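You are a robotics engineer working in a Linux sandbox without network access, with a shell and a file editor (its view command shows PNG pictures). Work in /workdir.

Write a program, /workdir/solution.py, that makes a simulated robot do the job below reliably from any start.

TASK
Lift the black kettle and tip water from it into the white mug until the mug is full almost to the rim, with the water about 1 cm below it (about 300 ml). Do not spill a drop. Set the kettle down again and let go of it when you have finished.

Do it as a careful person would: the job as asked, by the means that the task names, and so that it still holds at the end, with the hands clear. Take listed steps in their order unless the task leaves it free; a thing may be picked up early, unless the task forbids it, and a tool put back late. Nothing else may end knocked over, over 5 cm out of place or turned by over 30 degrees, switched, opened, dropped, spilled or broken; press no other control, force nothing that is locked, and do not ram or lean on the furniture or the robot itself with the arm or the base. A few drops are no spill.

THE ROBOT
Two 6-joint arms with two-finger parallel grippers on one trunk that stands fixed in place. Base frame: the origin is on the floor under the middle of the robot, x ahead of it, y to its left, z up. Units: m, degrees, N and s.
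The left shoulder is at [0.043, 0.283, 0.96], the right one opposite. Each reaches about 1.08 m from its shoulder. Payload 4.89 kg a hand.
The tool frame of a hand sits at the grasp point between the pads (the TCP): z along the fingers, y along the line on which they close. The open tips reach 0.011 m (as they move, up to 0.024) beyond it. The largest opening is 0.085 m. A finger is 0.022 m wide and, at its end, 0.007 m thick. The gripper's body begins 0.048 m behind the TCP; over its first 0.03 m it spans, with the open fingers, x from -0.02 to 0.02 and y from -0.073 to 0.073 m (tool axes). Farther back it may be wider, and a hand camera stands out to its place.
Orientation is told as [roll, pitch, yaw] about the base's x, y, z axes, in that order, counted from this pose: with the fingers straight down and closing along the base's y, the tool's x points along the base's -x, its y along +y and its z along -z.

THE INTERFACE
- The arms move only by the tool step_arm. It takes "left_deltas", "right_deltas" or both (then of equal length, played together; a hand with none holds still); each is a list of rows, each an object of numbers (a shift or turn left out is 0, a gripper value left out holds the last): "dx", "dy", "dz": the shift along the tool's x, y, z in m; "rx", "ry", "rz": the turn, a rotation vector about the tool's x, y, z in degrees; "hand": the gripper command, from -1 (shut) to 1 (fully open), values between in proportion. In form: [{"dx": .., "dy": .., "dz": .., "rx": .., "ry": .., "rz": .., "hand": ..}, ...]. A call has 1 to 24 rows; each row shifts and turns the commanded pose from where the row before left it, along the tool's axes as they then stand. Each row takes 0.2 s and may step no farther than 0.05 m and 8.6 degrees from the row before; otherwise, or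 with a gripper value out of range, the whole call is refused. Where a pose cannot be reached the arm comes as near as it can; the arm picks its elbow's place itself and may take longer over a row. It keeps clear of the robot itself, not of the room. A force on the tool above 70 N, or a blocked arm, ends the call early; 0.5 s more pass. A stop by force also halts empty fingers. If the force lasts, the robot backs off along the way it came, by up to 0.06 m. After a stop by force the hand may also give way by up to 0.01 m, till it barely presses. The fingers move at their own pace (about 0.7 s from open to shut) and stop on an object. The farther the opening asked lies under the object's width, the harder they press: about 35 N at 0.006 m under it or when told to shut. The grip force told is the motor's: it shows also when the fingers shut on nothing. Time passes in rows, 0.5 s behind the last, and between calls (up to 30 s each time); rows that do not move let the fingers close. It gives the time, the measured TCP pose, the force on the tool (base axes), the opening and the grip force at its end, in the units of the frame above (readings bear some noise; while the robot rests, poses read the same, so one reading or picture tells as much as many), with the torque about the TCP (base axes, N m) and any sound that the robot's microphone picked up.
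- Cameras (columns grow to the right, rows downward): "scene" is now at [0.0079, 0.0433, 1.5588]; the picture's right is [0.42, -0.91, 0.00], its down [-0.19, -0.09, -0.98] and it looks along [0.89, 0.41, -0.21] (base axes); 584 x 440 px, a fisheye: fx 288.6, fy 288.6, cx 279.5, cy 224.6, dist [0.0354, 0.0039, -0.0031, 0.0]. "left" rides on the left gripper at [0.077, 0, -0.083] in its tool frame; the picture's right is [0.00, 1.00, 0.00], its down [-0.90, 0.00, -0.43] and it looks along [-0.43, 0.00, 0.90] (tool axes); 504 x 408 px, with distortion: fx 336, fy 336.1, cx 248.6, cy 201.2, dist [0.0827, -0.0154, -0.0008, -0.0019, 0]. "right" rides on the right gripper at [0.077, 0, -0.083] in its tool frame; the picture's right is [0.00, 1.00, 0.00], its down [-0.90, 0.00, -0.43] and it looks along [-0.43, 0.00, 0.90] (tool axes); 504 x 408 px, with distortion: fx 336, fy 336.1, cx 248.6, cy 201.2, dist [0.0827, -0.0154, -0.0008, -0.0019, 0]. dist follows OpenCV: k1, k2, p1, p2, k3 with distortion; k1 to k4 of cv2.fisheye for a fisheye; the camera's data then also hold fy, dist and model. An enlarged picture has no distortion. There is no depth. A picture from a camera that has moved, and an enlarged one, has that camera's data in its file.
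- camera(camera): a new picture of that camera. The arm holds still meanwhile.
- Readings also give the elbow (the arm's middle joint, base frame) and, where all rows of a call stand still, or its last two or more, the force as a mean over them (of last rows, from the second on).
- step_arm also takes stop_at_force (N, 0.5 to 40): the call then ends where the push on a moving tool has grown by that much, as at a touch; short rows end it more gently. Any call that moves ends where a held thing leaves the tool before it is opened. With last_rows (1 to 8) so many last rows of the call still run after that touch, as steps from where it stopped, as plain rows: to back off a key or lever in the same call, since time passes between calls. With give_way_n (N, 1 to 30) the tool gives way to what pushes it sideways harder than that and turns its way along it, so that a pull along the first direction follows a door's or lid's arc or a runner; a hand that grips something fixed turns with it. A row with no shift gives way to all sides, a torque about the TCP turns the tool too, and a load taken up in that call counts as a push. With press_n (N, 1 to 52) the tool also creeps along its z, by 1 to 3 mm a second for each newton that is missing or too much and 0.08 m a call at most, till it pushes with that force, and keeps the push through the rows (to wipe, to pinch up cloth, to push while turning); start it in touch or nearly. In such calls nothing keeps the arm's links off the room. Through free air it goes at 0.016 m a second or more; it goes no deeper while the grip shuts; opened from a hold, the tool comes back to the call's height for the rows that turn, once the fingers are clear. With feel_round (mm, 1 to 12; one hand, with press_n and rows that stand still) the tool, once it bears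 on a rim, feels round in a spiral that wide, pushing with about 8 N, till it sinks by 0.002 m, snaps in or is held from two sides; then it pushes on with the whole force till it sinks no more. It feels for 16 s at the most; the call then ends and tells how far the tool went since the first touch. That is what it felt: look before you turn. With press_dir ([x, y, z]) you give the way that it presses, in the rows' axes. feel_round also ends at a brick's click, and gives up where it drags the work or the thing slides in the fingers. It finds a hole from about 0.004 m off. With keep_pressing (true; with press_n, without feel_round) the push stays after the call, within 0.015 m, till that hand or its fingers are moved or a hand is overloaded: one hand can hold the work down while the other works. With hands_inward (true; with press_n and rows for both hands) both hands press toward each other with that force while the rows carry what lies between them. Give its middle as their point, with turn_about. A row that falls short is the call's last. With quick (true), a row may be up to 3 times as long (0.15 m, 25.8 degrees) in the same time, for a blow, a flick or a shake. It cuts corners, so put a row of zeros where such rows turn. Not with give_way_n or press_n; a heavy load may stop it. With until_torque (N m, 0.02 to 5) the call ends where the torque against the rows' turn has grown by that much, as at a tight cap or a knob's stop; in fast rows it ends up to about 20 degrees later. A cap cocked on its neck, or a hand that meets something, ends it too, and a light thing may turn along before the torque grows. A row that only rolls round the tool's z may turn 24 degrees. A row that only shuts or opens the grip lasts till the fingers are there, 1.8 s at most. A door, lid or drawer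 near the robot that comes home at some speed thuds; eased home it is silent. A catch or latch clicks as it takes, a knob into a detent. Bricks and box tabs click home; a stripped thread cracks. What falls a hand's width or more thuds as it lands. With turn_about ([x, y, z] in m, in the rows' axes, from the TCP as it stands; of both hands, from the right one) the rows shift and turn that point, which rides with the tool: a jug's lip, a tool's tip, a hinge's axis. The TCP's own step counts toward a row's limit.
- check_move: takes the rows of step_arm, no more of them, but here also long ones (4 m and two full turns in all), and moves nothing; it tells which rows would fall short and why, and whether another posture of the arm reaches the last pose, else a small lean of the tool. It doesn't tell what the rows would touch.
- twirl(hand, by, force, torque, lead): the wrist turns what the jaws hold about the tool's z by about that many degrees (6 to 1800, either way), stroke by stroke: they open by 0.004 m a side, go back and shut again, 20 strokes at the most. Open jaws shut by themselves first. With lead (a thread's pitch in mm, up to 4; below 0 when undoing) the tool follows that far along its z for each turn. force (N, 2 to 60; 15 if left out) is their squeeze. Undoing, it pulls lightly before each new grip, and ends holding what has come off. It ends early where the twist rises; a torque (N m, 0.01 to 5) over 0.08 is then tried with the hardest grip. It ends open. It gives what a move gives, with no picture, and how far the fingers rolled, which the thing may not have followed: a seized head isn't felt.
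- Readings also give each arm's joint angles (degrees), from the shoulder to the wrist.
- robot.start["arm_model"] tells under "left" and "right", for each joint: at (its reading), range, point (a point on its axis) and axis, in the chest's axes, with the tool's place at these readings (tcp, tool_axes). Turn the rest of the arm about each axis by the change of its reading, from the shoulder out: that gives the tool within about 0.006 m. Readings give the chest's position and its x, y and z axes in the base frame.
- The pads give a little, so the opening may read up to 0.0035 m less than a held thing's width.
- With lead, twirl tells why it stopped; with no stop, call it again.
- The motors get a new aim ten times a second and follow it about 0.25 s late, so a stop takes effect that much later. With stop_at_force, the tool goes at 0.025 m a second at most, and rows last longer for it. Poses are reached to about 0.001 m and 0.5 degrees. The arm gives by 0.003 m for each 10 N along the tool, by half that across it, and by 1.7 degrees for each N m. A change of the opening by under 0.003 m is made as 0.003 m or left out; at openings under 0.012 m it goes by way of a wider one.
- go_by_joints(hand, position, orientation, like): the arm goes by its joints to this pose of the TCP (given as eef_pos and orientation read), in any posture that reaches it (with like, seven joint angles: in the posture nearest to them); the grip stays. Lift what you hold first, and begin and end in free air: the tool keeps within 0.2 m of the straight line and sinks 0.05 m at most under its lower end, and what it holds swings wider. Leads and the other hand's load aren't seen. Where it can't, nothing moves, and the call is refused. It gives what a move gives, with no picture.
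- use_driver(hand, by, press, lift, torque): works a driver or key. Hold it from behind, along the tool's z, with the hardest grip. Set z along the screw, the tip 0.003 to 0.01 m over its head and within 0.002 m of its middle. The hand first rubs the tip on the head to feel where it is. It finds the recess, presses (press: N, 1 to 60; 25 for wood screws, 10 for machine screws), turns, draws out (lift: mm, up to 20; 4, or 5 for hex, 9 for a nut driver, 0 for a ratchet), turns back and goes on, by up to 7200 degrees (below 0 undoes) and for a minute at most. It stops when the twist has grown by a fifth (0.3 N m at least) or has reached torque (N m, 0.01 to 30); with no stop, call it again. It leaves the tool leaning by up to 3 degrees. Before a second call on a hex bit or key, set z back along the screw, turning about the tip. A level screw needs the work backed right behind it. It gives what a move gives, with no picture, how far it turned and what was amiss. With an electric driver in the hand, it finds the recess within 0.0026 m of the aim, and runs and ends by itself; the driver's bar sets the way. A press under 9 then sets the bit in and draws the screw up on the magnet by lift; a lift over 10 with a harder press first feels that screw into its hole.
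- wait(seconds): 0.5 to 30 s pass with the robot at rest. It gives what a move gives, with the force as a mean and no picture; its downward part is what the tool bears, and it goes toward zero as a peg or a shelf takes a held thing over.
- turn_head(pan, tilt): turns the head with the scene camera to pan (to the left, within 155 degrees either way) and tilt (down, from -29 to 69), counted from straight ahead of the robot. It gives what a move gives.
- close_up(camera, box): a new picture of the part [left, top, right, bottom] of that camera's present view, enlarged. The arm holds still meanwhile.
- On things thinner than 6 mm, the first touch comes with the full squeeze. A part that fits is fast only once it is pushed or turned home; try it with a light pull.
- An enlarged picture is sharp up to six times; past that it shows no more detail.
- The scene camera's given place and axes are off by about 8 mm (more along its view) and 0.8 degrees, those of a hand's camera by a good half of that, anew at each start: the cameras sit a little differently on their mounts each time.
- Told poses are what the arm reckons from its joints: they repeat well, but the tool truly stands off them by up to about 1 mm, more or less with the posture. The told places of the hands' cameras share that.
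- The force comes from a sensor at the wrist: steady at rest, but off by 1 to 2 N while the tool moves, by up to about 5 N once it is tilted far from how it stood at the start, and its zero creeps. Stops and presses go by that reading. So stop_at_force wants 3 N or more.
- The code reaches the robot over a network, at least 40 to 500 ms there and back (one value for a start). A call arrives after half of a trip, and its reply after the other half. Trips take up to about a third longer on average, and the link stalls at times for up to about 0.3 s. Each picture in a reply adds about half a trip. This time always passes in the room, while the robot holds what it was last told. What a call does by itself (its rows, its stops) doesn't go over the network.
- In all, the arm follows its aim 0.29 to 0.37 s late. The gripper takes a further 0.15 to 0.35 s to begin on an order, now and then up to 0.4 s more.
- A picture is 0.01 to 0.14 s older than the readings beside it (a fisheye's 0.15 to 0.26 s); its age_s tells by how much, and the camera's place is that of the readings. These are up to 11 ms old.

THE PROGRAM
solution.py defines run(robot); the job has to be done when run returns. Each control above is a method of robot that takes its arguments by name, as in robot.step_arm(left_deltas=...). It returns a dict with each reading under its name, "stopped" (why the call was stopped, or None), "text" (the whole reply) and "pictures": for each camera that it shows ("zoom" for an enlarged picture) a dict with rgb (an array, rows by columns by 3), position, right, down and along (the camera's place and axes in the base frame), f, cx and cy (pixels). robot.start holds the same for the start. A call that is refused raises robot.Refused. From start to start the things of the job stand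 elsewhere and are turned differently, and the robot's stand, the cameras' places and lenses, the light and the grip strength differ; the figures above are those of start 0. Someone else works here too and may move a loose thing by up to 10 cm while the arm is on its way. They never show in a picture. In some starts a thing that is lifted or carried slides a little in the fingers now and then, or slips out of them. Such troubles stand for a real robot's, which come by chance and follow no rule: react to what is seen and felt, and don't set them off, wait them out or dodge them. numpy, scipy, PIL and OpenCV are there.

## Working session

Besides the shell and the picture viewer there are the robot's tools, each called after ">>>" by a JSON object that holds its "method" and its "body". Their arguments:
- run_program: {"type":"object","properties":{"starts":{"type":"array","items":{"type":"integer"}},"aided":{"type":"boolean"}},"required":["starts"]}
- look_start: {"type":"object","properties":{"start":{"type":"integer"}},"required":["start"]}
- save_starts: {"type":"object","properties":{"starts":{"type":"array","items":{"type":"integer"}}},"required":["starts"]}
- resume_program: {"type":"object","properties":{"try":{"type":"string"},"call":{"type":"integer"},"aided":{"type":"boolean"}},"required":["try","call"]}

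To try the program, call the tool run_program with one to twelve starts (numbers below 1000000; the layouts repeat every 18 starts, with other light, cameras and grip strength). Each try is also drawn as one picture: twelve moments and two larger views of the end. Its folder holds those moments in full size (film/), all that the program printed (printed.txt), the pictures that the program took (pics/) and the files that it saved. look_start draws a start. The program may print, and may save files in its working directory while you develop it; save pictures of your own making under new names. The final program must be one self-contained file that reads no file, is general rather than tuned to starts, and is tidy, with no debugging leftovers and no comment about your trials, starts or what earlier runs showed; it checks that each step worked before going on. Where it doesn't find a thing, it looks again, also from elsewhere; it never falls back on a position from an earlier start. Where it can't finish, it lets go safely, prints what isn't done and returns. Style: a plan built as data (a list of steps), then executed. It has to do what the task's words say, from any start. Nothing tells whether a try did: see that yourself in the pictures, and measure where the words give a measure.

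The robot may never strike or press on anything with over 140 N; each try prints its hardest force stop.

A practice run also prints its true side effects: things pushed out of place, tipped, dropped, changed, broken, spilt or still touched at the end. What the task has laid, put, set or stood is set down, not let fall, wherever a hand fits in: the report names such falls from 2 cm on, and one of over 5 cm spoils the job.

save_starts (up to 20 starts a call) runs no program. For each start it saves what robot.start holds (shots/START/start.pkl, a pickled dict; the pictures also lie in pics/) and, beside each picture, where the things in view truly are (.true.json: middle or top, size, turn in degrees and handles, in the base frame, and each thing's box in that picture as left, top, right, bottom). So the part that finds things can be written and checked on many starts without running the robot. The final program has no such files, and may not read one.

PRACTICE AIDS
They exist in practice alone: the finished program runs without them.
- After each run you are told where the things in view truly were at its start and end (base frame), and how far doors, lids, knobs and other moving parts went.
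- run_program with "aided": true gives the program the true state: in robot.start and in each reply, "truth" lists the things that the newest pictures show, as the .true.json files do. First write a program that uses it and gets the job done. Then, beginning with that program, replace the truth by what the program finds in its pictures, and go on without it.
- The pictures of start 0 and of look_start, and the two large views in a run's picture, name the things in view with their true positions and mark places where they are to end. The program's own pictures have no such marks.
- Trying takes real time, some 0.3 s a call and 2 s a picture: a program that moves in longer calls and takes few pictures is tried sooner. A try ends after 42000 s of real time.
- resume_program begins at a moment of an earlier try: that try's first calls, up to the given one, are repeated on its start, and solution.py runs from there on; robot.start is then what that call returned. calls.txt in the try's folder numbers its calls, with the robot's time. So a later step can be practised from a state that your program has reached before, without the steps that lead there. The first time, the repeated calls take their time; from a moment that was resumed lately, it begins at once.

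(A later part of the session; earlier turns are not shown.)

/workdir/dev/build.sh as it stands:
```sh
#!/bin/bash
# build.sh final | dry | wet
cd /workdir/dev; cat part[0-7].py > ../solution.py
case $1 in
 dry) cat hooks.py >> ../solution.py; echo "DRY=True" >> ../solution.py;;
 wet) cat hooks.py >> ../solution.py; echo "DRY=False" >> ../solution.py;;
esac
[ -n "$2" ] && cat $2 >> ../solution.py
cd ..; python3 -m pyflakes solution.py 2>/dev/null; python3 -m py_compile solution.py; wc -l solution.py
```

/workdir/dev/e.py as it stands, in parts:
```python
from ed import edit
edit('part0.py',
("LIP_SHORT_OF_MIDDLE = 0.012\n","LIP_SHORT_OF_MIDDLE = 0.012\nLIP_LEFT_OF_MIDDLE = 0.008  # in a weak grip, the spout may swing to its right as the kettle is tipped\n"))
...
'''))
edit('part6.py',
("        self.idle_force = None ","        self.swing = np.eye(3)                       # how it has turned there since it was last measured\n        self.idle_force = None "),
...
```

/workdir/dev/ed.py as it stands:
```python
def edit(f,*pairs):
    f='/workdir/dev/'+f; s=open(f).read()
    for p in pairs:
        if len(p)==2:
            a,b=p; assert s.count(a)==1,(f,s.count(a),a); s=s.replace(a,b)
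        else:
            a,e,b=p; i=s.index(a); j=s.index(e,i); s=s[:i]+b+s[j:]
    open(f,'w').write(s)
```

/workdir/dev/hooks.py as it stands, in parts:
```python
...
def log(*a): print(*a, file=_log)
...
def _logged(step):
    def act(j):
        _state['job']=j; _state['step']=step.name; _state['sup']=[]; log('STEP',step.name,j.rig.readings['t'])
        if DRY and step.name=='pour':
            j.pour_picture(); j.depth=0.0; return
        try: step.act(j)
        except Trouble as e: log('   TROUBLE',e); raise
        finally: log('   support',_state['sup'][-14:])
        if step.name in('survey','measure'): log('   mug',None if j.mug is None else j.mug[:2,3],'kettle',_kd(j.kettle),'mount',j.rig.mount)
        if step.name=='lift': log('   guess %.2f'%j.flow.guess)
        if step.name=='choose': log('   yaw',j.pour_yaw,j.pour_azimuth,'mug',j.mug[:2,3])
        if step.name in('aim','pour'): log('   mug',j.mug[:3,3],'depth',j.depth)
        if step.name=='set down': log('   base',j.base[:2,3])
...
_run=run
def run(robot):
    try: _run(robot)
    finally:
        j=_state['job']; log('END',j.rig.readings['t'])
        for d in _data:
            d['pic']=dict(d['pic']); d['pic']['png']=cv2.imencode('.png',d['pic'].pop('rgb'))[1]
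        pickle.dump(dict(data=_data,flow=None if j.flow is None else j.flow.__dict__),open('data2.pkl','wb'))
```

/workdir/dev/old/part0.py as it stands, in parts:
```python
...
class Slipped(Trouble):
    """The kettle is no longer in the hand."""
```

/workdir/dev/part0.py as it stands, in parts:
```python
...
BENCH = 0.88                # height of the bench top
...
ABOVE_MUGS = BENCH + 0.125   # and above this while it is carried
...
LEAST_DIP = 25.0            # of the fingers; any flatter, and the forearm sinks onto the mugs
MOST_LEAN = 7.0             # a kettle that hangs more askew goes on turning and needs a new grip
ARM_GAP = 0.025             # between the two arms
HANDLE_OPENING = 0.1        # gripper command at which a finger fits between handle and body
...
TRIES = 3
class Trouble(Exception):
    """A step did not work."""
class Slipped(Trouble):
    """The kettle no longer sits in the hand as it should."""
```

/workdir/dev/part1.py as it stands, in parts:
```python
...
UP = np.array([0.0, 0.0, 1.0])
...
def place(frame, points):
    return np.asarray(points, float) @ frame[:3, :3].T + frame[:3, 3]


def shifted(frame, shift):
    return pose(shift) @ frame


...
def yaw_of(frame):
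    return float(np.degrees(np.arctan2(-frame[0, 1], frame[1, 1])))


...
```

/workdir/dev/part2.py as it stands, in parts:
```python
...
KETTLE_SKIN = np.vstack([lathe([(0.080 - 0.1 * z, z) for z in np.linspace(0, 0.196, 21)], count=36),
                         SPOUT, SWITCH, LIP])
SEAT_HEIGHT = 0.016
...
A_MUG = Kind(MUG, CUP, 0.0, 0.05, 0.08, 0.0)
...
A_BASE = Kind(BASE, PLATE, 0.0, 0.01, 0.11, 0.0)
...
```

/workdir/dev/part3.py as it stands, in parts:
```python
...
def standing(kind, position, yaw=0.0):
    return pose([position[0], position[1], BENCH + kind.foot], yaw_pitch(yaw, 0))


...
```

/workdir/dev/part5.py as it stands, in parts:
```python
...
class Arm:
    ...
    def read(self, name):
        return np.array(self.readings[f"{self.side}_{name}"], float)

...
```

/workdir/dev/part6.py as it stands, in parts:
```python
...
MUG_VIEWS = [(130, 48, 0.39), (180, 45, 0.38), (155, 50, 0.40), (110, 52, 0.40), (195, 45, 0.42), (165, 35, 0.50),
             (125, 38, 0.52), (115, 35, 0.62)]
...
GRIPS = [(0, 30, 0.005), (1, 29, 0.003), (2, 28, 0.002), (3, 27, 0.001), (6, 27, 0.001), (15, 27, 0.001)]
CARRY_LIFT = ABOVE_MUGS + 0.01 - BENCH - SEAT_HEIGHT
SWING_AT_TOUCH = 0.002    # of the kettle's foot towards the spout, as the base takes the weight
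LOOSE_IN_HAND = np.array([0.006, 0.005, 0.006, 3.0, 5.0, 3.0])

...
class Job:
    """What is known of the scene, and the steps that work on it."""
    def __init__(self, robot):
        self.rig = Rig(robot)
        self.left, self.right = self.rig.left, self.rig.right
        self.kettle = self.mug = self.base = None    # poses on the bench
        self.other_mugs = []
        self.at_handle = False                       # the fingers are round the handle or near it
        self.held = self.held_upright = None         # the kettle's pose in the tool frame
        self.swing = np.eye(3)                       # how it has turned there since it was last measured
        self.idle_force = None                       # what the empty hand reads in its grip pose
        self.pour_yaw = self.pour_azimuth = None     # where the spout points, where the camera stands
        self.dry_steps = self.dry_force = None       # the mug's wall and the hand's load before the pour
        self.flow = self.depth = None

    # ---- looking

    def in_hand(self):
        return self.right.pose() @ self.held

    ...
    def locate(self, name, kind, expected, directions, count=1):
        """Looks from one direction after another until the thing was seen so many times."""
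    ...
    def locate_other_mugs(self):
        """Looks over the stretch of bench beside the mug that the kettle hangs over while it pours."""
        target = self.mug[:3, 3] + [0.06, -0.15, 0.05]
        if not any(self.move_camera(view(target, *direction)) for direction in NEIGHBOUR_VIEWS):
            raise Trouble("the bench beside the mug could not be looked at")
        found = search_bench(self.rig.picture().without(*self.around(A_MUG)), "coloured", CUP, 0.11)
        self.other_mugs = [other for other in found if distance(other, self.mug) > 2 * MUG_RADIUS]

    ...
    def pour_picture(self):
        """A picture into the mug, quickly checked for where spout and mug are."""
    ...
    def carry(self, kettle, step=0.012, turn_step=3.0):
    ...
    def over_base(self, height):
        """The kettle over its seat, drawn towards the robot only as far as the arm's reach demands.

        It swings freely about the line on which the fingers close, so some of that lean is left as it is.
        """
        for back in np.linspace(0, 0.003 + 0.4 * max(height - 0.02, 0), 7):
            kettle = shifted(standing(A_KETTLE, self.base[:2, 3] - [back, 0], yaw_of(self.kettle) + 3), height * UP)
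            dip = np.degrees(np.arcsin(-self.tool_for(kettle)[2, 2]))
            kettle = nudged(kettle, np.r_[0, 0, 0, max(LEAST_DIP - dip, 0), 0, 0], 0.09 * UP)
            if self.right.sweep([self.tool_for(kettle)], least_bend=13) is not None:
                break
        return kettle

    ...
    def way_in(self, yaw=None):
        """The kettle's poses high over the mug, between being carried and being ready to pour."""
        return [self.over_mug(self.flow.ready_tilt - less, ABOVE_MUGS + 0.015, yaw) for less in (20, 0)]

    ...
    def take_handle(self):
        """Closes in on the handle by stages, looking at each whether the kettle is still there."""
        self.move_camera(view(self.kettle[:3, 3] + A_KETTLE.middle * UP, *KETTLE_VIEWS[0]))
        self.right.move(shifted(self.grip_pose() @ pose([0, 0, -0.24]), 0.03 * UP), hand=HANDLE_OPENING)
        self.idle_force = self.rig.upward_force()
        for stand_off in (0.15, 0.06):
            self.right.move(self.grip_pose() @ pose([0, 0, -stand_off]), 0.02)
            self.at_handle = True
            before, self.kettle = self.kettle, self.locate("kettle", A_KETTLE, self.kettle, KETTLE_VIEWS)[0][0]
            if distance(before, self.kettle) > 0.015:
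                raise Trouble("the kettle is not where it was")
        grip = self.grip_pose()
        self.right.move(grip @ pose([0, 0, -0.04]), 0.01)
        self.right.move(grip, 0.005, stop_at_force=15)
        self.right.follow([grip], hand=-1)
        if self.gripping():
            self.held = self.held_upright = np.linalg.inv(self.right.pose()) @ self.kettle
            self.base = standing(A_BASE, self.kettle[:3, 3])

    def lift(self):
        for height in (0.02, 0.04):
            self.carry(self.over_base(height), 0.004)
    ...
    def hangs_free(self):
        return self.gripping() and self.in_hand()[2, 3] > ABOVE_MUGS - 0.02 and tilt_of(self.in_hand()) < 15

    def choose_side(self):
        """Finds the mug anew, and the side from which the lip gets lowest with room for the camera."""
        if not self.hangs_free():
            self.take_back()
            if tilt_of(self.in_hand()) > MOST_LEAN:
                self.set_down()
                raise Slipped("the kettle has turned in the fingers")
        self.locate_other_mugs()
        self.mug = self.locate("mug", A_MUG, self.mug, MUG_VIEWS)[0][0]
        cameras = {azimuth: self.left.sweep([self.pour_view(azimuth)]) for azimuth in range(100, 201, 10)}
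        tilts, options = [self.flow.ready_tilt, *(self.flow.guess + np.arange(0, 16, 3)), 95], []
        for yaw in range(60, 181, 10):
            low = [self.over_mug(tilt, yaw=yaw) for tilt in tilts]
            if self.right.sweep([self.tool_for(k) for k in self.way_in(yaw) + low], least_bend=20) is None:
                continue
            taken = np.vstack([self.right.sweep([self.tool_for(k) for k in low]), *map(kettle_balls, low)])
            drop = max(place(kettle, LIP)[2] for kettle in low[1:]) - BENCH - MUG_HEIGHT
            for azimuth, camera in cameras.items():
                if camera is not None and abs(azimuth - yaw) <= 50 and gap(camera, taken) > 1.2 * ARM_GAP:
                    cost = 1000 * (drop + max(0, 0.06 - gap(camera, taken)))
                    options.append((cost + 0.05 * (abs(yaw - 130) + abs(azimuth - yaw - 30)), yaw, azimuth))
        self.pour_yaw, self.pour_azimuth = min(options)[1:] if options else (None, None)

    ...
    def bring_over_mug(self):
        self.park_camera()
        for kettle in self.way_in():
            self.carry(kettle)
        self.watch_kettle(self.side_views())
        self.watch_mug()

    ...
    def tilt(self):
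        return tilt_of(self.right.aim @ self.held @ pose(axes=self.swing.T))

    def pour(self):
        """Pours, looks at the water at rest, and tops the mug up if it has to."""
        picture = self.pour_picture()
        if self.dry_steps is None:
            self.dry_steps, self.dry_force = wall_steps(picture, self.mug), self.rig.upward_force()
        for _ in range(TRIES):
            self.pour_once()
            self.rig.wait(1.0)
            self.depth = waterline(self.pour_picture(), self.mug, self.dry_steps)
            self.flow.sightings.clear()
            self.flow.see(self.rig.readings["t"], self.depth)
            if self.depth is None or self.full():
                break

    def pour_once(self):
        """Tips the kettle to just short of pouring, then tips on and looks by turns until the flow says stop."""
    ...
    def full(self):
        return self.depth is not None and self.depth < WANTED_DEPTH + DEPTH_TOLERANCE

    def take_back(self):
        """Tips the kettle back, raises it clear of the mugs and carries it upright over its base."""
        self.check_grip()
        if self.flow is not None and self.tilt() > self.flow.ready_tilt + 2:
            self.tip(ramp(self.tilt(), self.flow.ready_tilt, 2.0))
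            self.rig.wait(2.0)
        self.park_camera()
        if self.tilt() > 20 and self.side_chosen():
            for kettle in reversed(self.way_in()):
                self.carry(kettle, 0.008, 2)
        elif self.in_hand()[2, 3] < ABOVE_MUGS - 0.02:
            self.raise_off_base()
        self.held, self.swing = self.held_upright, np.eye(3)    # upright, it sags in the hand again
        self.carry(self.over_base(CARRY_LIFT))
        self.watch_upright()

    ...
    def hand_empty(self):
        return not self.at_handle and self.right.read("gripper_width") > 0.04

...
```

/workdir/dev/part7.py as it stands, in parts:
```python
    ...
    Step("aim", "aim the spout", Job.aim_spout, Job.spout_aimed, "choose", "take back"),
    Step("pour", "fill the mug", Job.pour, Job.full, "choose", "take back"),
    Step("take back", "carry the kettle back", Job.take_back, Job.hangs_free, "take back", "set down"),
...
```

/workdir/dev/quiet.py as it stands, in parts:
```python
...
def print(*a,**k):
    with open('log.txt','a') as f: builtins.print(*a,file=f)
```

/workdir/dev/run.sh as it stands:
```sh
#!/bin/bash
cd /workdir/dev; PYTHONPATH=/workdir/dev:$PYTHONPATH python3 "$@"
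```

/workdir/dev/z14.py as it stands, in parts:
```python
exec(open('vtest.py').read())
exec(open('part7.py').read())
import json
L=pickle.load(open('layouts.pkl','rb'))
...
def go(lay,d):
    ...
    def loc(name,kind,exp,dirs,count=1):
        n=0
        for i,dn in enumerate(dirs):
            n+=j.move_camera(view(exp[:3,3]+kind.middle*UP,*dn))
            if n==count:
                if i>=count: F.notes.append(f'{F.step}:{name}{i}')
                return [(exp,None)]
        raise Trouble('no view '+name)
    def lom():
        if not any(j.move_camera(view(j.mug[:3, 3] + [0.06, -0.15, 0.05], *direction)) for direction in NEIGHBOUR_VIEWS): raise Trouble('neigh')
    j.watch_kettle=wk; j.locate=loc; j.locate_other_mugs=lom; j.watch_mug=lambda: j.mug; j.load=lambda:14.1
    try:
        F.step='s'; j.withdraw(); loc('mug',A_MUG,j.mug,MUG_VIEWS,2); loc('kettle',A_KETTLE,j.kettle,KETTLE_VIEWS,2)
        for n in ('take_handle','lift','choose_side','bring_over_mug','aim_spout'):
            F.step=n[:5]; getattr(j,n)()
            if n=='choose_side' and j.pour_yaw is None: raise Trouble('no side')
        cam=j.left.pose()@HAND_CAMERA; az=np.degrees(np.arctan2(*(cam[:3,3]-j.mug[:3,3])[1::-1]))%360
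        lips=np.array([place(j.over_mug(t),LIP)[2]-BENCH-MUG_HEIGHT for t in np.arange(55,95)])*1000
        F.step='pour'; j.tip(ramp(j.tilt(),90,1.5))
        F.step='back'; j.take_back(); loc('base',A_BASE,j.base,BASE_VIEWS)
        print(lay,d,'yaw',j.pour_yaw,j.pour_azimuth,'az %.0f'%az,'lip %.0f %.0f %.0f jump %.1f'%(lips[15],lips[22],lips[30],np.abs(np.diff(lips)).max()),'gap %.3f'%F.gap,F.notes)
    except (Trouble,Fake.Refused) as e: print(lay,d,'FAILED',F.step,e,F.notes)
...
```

```bash
cd /workdir/dev; mkdir -p old3; cp part*.py old3/; python3 - <<'E'
from ed import edit
edit('part0.py',("MOST_LEAN = 7.0             # a kettle that hangs more askew goes on turning and needs a new grip\n",""),
('"""The kettle no longer sits in the hand as it should."""','"""The kettle is no longer in the hand."""'))
edit('part6.py',
("        self.other_mugs = []\n","        self.other_mugs = []\n        self.seat_yaw = None                         # how the kettle is to stand on its base\n"),
("        self.flow = self.depth = None\n","        self.flow = self.depth = None\n        self.pour_over = False                       # no more water is to be poured\n"),
("yaw_of(self.kettle) + 3), height * UP)","self.seat_yaw), height * UP)"),
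("            self.base = standing(A_BASE, self.kettle[:3, 3])\n",
 "            self.base = standing(A_BASE, self.kettle[:3, 3])\n            if self.seat_yaw is None:\n                self.seat_yaw = yaw_of(self.kettle) + YAW_SAG\n"),
("SWING_AT_TOUCH = 0.002 ","YAW_SAG = 3.0             # the kettle turns a little in the fingers as they take its weight\nSWING_AT_TOUCH = 0.002 "),
('        """Finds the mug anew, and the side','        self.mug = self.locate("mug", A_MUG, self.mug, MUG_VIEWS)[0][0]',
'''        """Finds the mug anew, and the side from which the lip gets lowest with room for the camera.

        A kettle that is already tilted is only raised, as tilting it to and fro works it loose.
        """
        if self.hangs_free():
            self.locate_other_mugs()
        else:
            lowest = place(self.in_hand(), KETTLE_SKIN)[:, 2].min()
            self.carry(shifted(self.right.aim @ self.held, max(0, WAY_IN_HEIGHT - lowest) * UP), 0.008)
'''),
("ABOVE_MUGS + 0.015, yaw) for less","WAY_IN_HEIGHT, yaw) for less"),
("CARRY_LIFT = ABOVE_MUGS + 0.01 - BENCH - SEAT_HEIGHT\n","CARRY_LIFT = ABOVE_MUGS + 0.01 - BENCH - SEAT_HEIGHT\nWAY_IN_HEIGHT = ABOVE_MUGS + 0.015\n"),
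("        for kettle in self.way_in():\n            self.carry(kettle)\n","        for kettle in self.way_in()[0 if self.hangs_free() else 1:]:\n            self.carry(kettle)\n"),
("            if self.depth is None or self.full():\n                break\n","            if self.depth is None or self.full():\n                break\n        self.pour_over = True\n"),
("self.tilt() > self.flow.ready_tilt + 2:","self.tilt() > self.flow.ready_tilt + 5:"),
)
s=open('part7.py').read()
s=s.replace('Job.pour, Job.full, "choose", "take back")','Job.pour, Job.full, "take back", "take back")')
s=s[:s.index('def run(robot):')]+'''def execute(plan, job):
    """Goes through the plan once. Returns what is left undone."""
    steps = {step.name: step for step in plan}
    following = dict(zip(steps, list(steps)[1:]))
    done, failures, name = set(), Counter(), plan[0].name
    while name is not None:
        step = steps[name]
        try:
            step.act(job)
            if not step.worked(job):
                raise Trouble("the check failed")
            done.add(name)
            name = following.get(name)
        except (Trouble, job.rig.robot.Refused) as trouble:
            print(f"Could not {step.text}: {trouble}")
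            failures[name] += 1
            if isinstance(trouble, Slipped):
                name = "let go"
            else:
                name = step.retry if failures[name] < TRIES else step.give_up
    return [step.text for step in plan if step.name not in done]


def run(robot):
    """Executes the plan, and again with a fresh grip where the pour was broken off."""
    job = Job(robot)
    for _ in range(TRIES):
        missing = execute(PLAN, job)
        if job.pour_over or not job.hand_empty():
            break
    print("Not done: " + "; ".join(missing) if missing else
          f"Done: the water stands {1000 * job.depth:.0f} mm under the rim.")
'''
open('part7.py','w').write(s)
edit('hooks.py',("j.pour_picture(); j.depth=0.0; return","j.pour_picture(); j.depth=0.0; j.pour_over=True; return"))
E
sed -n '/def choose_side/,/def lip_over_mug/p' part6.py
cat > faults.py <<'E'
_count=Counter()
def _faulty(step):
    def act(j):
        _count[step.name]+=1; n=_count[step.name]
        k=int(round(1000*j.rig.robot.start['pictures']['left']['f']))%3
        if n==1 and step.name=='take': j.kettle=shifted(j.kettle,[-0.03,-0.05,0]); log('FAULT kettle')
        if n==1 and step.name=='bring': j.mug=shifted(j.mug,[[-0.04,0.06,0],[0.07,0.0,0],[-0.03,-0.06,0]][k]); log('FAULT mug',k)
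        if n==1 and step.name=='aim': j.mug=shifted(j.mug,[-0.02,0.02,0]); log('FAULT mug in aim')
        if n==1 and step.name=='pour': j.mug=shifted(j.mug,[0.015,0.01,0]); log('FAULT mug in pour')
        step.act(j)
    return step._replace(act=act)
PLAN=[_faulty(s) for s in PLAN]
E
python3 - <<'E'
s=open('/workdir/dev/z14.py').read()
s=s.replace("""        for n in ('take_handle','lift','choose_side','bring_over_mug','aim_spout'):
""","""        true=j.mug; j.mug=standing(A_MUG,L[lay][1])
        for i,n in enumerate(('take_handle','lift','choose_side','bring_over_mug','choose_side','bring_over_mug','aim_spout')):
            if i==4: F.notes.clear(); j.true=true
""").replace("return [(exp,None)]","return [(getattr(j,'true',exp) if name=='mug' else exp,None)]")
open('/workdir/dev/z16.py','w').write(s)
E
D="[(0.09,0),(-0.09,0),(0,0.09),(0,-0.09)]"; (./run.sh z16.py 0 9 "$D" > /tmp/a.txt 2>&1 & ./run.sh z16.py 9 18 "$D" > /tmp/b.txt 2>&1; wait); cat /tmp/a.txt /tmp/b.txt | grep -v "\[\]$" | cut -c1-150; grep -h FAILED /tmp/a.txt /tmp/b.txt; ./build.sh dry faults.py; awk 'length>120' part*.py
```

```text
    def choose_side(self):
        """Finds the mug anew, and the side from which the lip gets lowest with room for the camera.

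        A kettle that is already tilted is only raised, as tilting it to and fro works it loose.
        """
        if self.hangs_free():
            self.locate_other_mugs()
        else:
            lowest = place(self.in_hand(), KETTLE_SKIN)[:, 2].min()
            self.carry(shifted(self.right.aim @ self.held, max(0, WAY_IN_HEIGHT - lowest) * UP), 0.008)
        self.mug = self.locate("mug", A_MUG, self.mug, MUG_VIEWS)[0][0]
        cameras = {azimuth: self.left.sweep([self.pour_view(azimuth)]) for azimuth in range(100, 201, 10)}
        tilts, options = [self.flow.ready_tilt, *(self.flow.guess + np.arange(0, 16, 3)), 95], []
        for yaw in range(60, 181, 10):
            low = [self.over_mug(tilt, yaw=yaw) for tilt in tilts]
            if self.right.sweep([self.tool_for(k) for k in self.way_in(yaw) + low], least_bend=20) is None:
                continue
            taken = np.vstack([self.right.sweep([self.tool_for(k) for k in low]), *map(kettle_balls, low)])
            drop = max(place(kettle, LIP)[2] for kettle in low[1:]) - BENCH - MUG_HEIGHT
            for azimuth, camera in cameras.items():
                if camera is not None and abs(azimuth - yaw) <= 50 and gap(camera, taken) > 1.2 * ARM_GAP:
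                    cost = 1000 * (drop + max(0, 0.06 - gap(camera, taken)))
                    options.append((cost + 0.05 * (abs(yaw - 130) + abs(azimuth - yaw - 30)), yaw, azimuth))
        self.pour_yaw, self.pour_azimuth = min(options)[1:] if options else (None, None)

    def side_chosen(self):
        return self.pour_yaw is not None

    def bring_over_mug(self):
        self.park_camera()
        for kettle in self.way_in()[0 if self.hangs_free() else 1:]:
            self.carry(kettle)
        self.watch_kettle(self.side_views())
        self.watch_mug()

    def lip_over_mug(self, within=0.04):
2 (-0.09, 0) yaw 160 180 az 180 lip 13 10 10 jump 3.7 gap 0.030 ['aim_s:view1']
2 (0, -0.09) yaw 170 190 az 190 lip 13 10 10 jump 3.1 gap 0.044 ['bring:view1', 'aim_s:view1']
3 (0, -0.09) yaw 180 180 az 180 lip 13 10 10 jump 3.1 gap 0.025 ['bring:view1', 'aim_s:view1']
4 (0, -0.09) yaw 180 200 az 200 lip 38 23 10 jump 4.3 gap 0.055 ['bring:view1', 'aim_s:view1']
5 (0, -0.09) yaw 160 180 az 180 lip 13 10 10 jump 3.1 gap 0.056 ['bring:view1', 'aim_s:view1']
8 (0.09, 0) yaw 150 170 az 170 lip 13 10 10 jump 3.1 gap 0.035 ['aim_s:view1']
8 (0, -0.09) yaw 180 190 az 190 lip 43 25 10 jump 4.5 gap 0.049 ['bring:view1', 'aim_s:view1']
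10 (0, -0.09) yaw 150 170 az 170 lip 13 10 10 jump 3.1 gap 0.071 ['bring:view1', 'aim_s:view1']
12 (0, -0.09) yaw 170 190 az 190 lip 13 10 10 jump 3.1 gap 0.054 ['bring:view1', 'aim_s:view1']
13 (-0.09, 0) yaw 160 180 az 180 lip 13 10 10 jump 3.1 gap 0.071 ['bring:view1', 'aim_s:view1']
13 (0, -0.09) yaw 150 170 az 170 lip 13 10 10 jump 3.1 gap 0.041 ['bring:view1', 'aim_s:view1']
14 (-0.09, 0) yaw 180 190 az 190 lip 13 10 10 jump 3.1 gap 0.045 ['bring:view1', 'aim_s:view1']
14 (0, -0.09) yaw 180 180 az 180 lip 29 19 13 jump 3.0 gap 0.048 ['bring:view2', 'aim_s:view2']
15 (0, -0.09) yaw 150 170 az 170 lip 13 10 10 jump 3.4 gap 0.044 ['bring:view1', 'aim_s:view1']
17 (0, -0.09) yaw 150 170 az 170 lip 13 10 10 jump 3.1 gap 0.025 ['aim_s:view1']
1324 solution.py
```

>>> {"method": "run_program", "body": {"starts": [217,220,226,200,230,228], "aided": true}}

```text
start 217: the program ran to its end; ended at 313 s after 210 calls; force stops 0; side effects: none; picture: runs/024_start217/film.png
truly, at the start (base frame, m): kettle middle [1.03, 0.077, 0.994], turned -90.0 degrees; mug middle [0.792, 0.141, 0.927], turned 17.0 degrees; microwave power dial middle [0.62, 0.397, 1.074], turned to 180.0 degrees (shut 0.0, open 180.0); microwave timer dial middle [0.62, 0.397, 0.977], turned to -0.0 degrees (shut 0.0, open 300.0)
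truly, at the end (base frame, m): kettle middle [1.034, 0.076, 0.994], turned -86.0 degrees; mug middle [0.792, 0.141, 0.927], turned 17.0 degrees; microwave power dial middle [0.62, 0.397, 1.074], turned to 180.0 degrees (shut 0.0, open 180.0); microwave timer dial middle [0.62, 0.397, 0.977], turned to -0.0 degrees (shut 0.0, open 300.0)
truly, parts that move: microwave power dial turns from 0 (shut) to 180 (open) degrees: 180 at the start, 180 to 180 on the way, 180 at the end; microwave timer dial turns from 0 (shut) to 300 (open) degrees: -0 at the start, -0 to -0 on the way, -0 at the end; microwave door turns from 0 (shut) to 100 (open) degrees: 0 at the start, 0 to 0 on the way, 0 at the end; kettle lid turns from 0 (shut) to 82 (open) degrees: -0 at the start, -0 to -0 on the way, -0 at the end; kettle switch turns from 0 (shut) to 14 (open) degrees: 0 at the start, 0 to 0 on the way, 0 at the end; microwave turntable turns from 0 (shut) to 90 (open) degrees: 0 at the start, 0 to 0 on the way, 0 at the end
Could not take the kettle's handle: the kettle is not where it was
Could not bring the kettle over the mug: the mug is not where it was
Could not aim the spout: the mug is not where it was
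Could not fill the mug: the mug is not where it was
Done: the water stands 0 mm under the rim.

start 220: the program ran to its end; ended at 343 s after 212 calls; force stops 0; side effects: none; picture: runs/024_start220/film.png
truly, at the start (base frame, m): kettle middle [0.98, 0.027, 0.994], turned -90.0 degrees; mug middle [0.671, 0.091, 0.927], turned 48.0 degrees; microwave power dial middle [0.57, 0.347, 1.074], turned to 180.0 degrees (shut 0.0, open 180.0); microwave timer dial middle [0.57, 0.347, 0.977], turned to -0.0 degrees (shut 0.0, open 300.0); microwave door middle [0.598, 0.576, 1.021], turned to 0.0 degrees (shut 0.0, open 100.0); mug middle [0.72, -0.237, 0.927], turned 80.0 degrees; mug middle [0.76, -0.107, 0.927], turned 40.0 degrees
truly, at the end (base frame, m): kettle middle [0.979, 0.025, 0.994], turned -86.0 degrees; mug middle [0.671, 0.091, 0.927], turned 48.0 degrees; microwave power dial middle [0.57, 0.347, 1.074], turned to 180.0 degrees (shut 0.0, open 180.0); microwave timer dial middle [0.57, 0.347, 0.977], turned to -0.0 degrees (shut 0.0, open 300.0); microwave door middle [0.598, 0.576, 1.021], turned to 0.0 degrees (shut 0.0, open 100.0)
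truly, parts that move: microwave power dial turns from 0 (shut) to 180 (open) degrees: 180 at the start, 180 to 180 on the way, 180 at the end; microwave timer dial turns from 0 (shut) to 300 (open) degrees: -0 at the start, -0 to -0 on the way, -0 at the end; microwave door turns from 0 (shut) to 100 (open) degrees: 0 at the start, 0 to 0 on the way, 0 at the end; kettle lid turns from 0 (shut) to 82 (open) degrees: -0 at the start, -0 to -0 on the way, -0 at the end; kettle switch turns from 0 (shut) to 14 (open) degrees: 0 at the start, 0 to 0 on the way, 0 at the end; microwave turntable turns from 0 (shut) to 90 (open) degrees: 0 at the start, 0 to 0 on the way, 0 at the end; worktop joint sample loose half slides from 0 (shut) to 6 (open) mm: -0 at the start, -0 to -0 on the way, -0 at the end
Could not take the kettle's handle: the kettle is not where it was
Could not bring the kettle over the mug: the mug is not where it was
Could not aim the spout: the mug is not where it was
Could not fill the mug: the mug is not where it was
Done: the water stands 0 mm under the rim.

start 226: the program ran to its end; ended at 330 s after 208 calls; force stops 0; side effects: none; picture: runs/024_start226/film.png
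truly, at the start (base frame, m): kettle middle [1.03, 0.027, 0.994], turned -90.0 degrees; mug middle [0.735, 0.071, 0.927], turned 121.0 degrees; microwave power dial middle [0.62, 0.347, 1.074], turned to 180.0 degrees (shut 0.0, open 180.0)
truly, at the end (base frame, m): kettle middle [1.031, 0.026, 0.994], turned -86.0 degrees; mug middle [0.735, 0.071, 0.927], turned 121.0 degrees; microwave power dial middle [0.62, 0.347, 1.074], turned to 180.0 degrees (shut 0.0, open 180.0); microwave timer dial middle [0.62, 0.347, 0.977], turned to -0.0 degrees (shut 0.0, open 300.0); microwave door middle [0.648, 0.576, 1.021], turned to 0.0 degrees (shut 0.0, open 100.0)
truly, parts that move: microwave power dial turns from 0 (shut) to 180 (open) degrees: 180 at the start, 180 to 180 on the way, 180 at the end; microwave timer dial turns from 0 (shut) to 300 (open) degrees: -0 at the start, -0 to -0 on the way, -0 at the end; microwave door turns from 0 (shut) to 100 (open) degrees: 0 at the start, 0 to 0 on the way, 0 at the end; kettle lid turns from 0 (shut) to 82 (open) degrees: -0 at the start, -0 to -0 on the way, -0 at the end; kettle switch turns from 0 (shut) to 14 (open) degrees: 0 at the start, 0 to 0 on the way, 0 at the end; microwave turntable turns from 0 (shut) to 90 (open) degrees: 0 at the start, 0 to 0 on the way, 0 at the end
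Could not take the kettle's handle: the kettle is not where it was
Could not bring the kettle over the mug: the mug is not where it was
Could not aim the spout: the mug is not where it was
Could not fill the mug: the mug is not where it was
Done: the water stands 0 mm under the rim.

start 200: the program ran to its end; ended at 344 s after 210 calls; force stops 0; side effects: none; picture: runs/024_start200/film.png
truly, at the start (base frame, m): kettle middle [1.03, 0.027, 0.994], turned -90.0 degrees; mug middle [0.775, 0.016, 0.927], turned -55.0 degrees; microwave power dial middle [0.62, 0.347, 1.074], turned to 180.0 degrees (shut 0.0, open 180.0); microwave timer dial middle [0.62, 0.347, 0.977], turned to -0.0 degrees (shut 0.0, open 300.0)
truly, at the end (base frame, m): kettle middle [1.032, 0.027, 0.994], turned -87.0 degrees; mug middle [0.775, 0.016, 0.927], turned -55.0 degrees; microwave power dial middle [0.62, 0.347, 1.074], turned to 180.0 degrees (shut 0.0, open 180.0); microwave timer dial middle [0.62, 0.347, 0.977], turned to -0.0 degrees (shut 0.0, open 300.0); microwave door middle [0.648, 0.576, 1.021], turned to 0.0 degrees (shut 0.0, open 100.0)
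truly, parts that move: microwave power dial turns from 0 (shut) to 180 (open) degrees: 180 at the start, 180 to 180 on the way, 180 at the end; microwave timer dial turns from 0 (shut) to 300 (open) degrees: -0 at the start, -0 to -0 on the way, -0 at the end; microwave door turns from 0 (shut) to 100 (open) degrees: 0 at the start, 0 to 0 on the way, 0 at the end; kettle lid turns from 0 (shut) to 82 (open) degrees: -0 at the start, -0 to -0 on the way, -0 at the end; kettle switch turns from 0 (shut) to 14 (open) degrees: 0 at the start, 0 to 0 on the way, 0 at the end; microwave turntable turns from 0 (shut) to 90 (open) degrees: 0 at the start, 0 to 0 on the way, 0 at the end; worktop joint sample loose half slides from 0 (shut) to 6 (open) mm: -0 at the start, -0 to -0 on the way, -0 at the end
Could not take the kettle's handle: the kettle is not where it was
Could not bring the kettle over the mug: the mug is not where it was
Could not aim the spout: the mug is not where it was
Could not fill the mug: the mug is not where it was
Done: the water stands 0 mm under the rim.

start 230: the program ran to its end; ended at 346 s after 212 calls; force stops 0; side effects: none; picture: runs/024_start230/film.png
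truly, at the start (base frame, m): kettle middle [0.98, 0.077, 0.994], turned -90.0 degrees; mug middle [0.725, -0.074, 0.927], turned 157.0 degrees; microwave power dial middle [0.57, 0.397, 1.074], turned to 180.0 degrees (shut 0.0, open 180.0)
truly, at the end (base frame, m): kettle middle [0.98, 0.076, 0.994], turned -87.0 degrees; mug middle [0.725, -0.074, 0.927], turned 157.0 degrees; microwave power dial middle [0.57, 0.397, 1.074], turned to 180.0 degrees (shut 0.0, open 180.0); microwave timer dial middle [0.57, 0.397, 0.977], turned to -0.0 degrees (shut 0.0, open 300.0); microwave door middle [0.598, 0.626, 1.021], turned to 0.0 degrees (shut 0.0, open 100.0)
truly, parts that move: microwave power dial turns from 0 (shut) to 180 (open) degrees: 180 at the start, 180 to 180 on the way, 180 at the end; microwave timer dial turns from 0 (shut) to 300 (open) degrees: -0 at the start, -0 to -0 on the way, -0 at the end; microwave door turns from 0 (shut) to 100 (open) degrees: 0 at the start, 0 to 0 on the way, 0 at the end; kettle switch turns from 0 (shut) to 14 (open) degrees: 0 at the start, 0 to 0 on the way, 0 at the end; kettle lid turns from 0 (shut) to 82 (open) degrees: -0 at the start, -0 to -0 on the way, -0 at the end; microwave turntable turns from 0 (shut) to 90 (open) degrees: 0 at the start, 0 to 0 on the way, 0 at the end; lunch box lid turns from 0 (shut) to 105 (open) degrees: -0 at the start, -0 to -0 on the way, -0 at the end
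Could not take the kettle's handle: the kettle is not where it was
Could not bring the kettle over the mug: the mug is not where it was
Could not aim the spout: the mug is not where it was
Could not fill the mug: the mug is not where it was
Done: the water stands 0 mm under the rim.

start 228: the program ran to its end; ended at 397 s after 210 calls; force stops 0; side effects: none; picture: runs/024_start228/film.png
truly, at the start (base frame, m): kettle middle [1.03, 0.077, 0.994], turned -90.0 degrees; mug middle [0.688, 0.048, 0.927], turned -153.0 degrees; microwave power dial middle [0.62, 0.397, 1.074], turned to 180.0 degrees (shut 0.0, open 180.0); microwave timer dial middle [0.62, 0.397, 0.977], turned to -0.0 degrees (shut 0.0, open 300.0); microwave door middle [0.648, 0.626, 1.021], turned to 0.0 degrees (shut 0.0, open 100.0)
truly, at the end (base frame, m): kettle middle [1.03, 0.074, 0.994], turned -87.0 degrees; mug middle [0.688, 0.048, 0.927], turned -153.0 degrees; microwave power dial middle [0.62, 0.397, 1.074], turned to 180.0 degrees (shut 0.0, open 180.0); microwave timer dial middle [0.62, 0.397, 0.977], turned to -0.0 degrees (shut 0.0, open 300.0)
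truly, parts that move: microwave power dial turns from 0 (shut) to 180 (open) degrees: 180 at the start, 180 to 180 on the way, 180 at the end; microwave timer dial turns from 0 (shut) to 300 (open) degrees: -0 at the start, -0 to -0 on the way, -0 at the end; microwave door turns from 0 (shut) to 100 (open) degrees: 0 at the start, 0 to 0 on the way, 0 at the end; kettle switch turns from 0 (shut) to 14 (open) degrees: 0 at the start, 0 to 0 on the way, 0 at the end; kettle lid turns from 0 (shut) to 82 (open) degrees: -0 at the start, -0 to -0 on the way, -0 at the end; microwave turntable turns from 0 (shut) to 90 (open) degrees: 0 at the start, 0 to 0 on the way, 0 at the end
Could not take the kettle's handle: the kettle is not where it was
Could not bring the kettle over the mug: the mug is not where it was
Could not aim the spout: the mug is not where it was
Could not fill the mug: the mug is not where it was
Done: the water stands 0 mm under the rim.
```

```bash
cd /workdir/dev
./build.sh final; cp ../solution.py final_v1.py; grep -c "DEV HOOKS\|FAULT" ../solution.py; md5sum ../solution.py
```

```text
1225 solution.py
0
219f162a4e6396d13514521be4725781  ../solution.py
```

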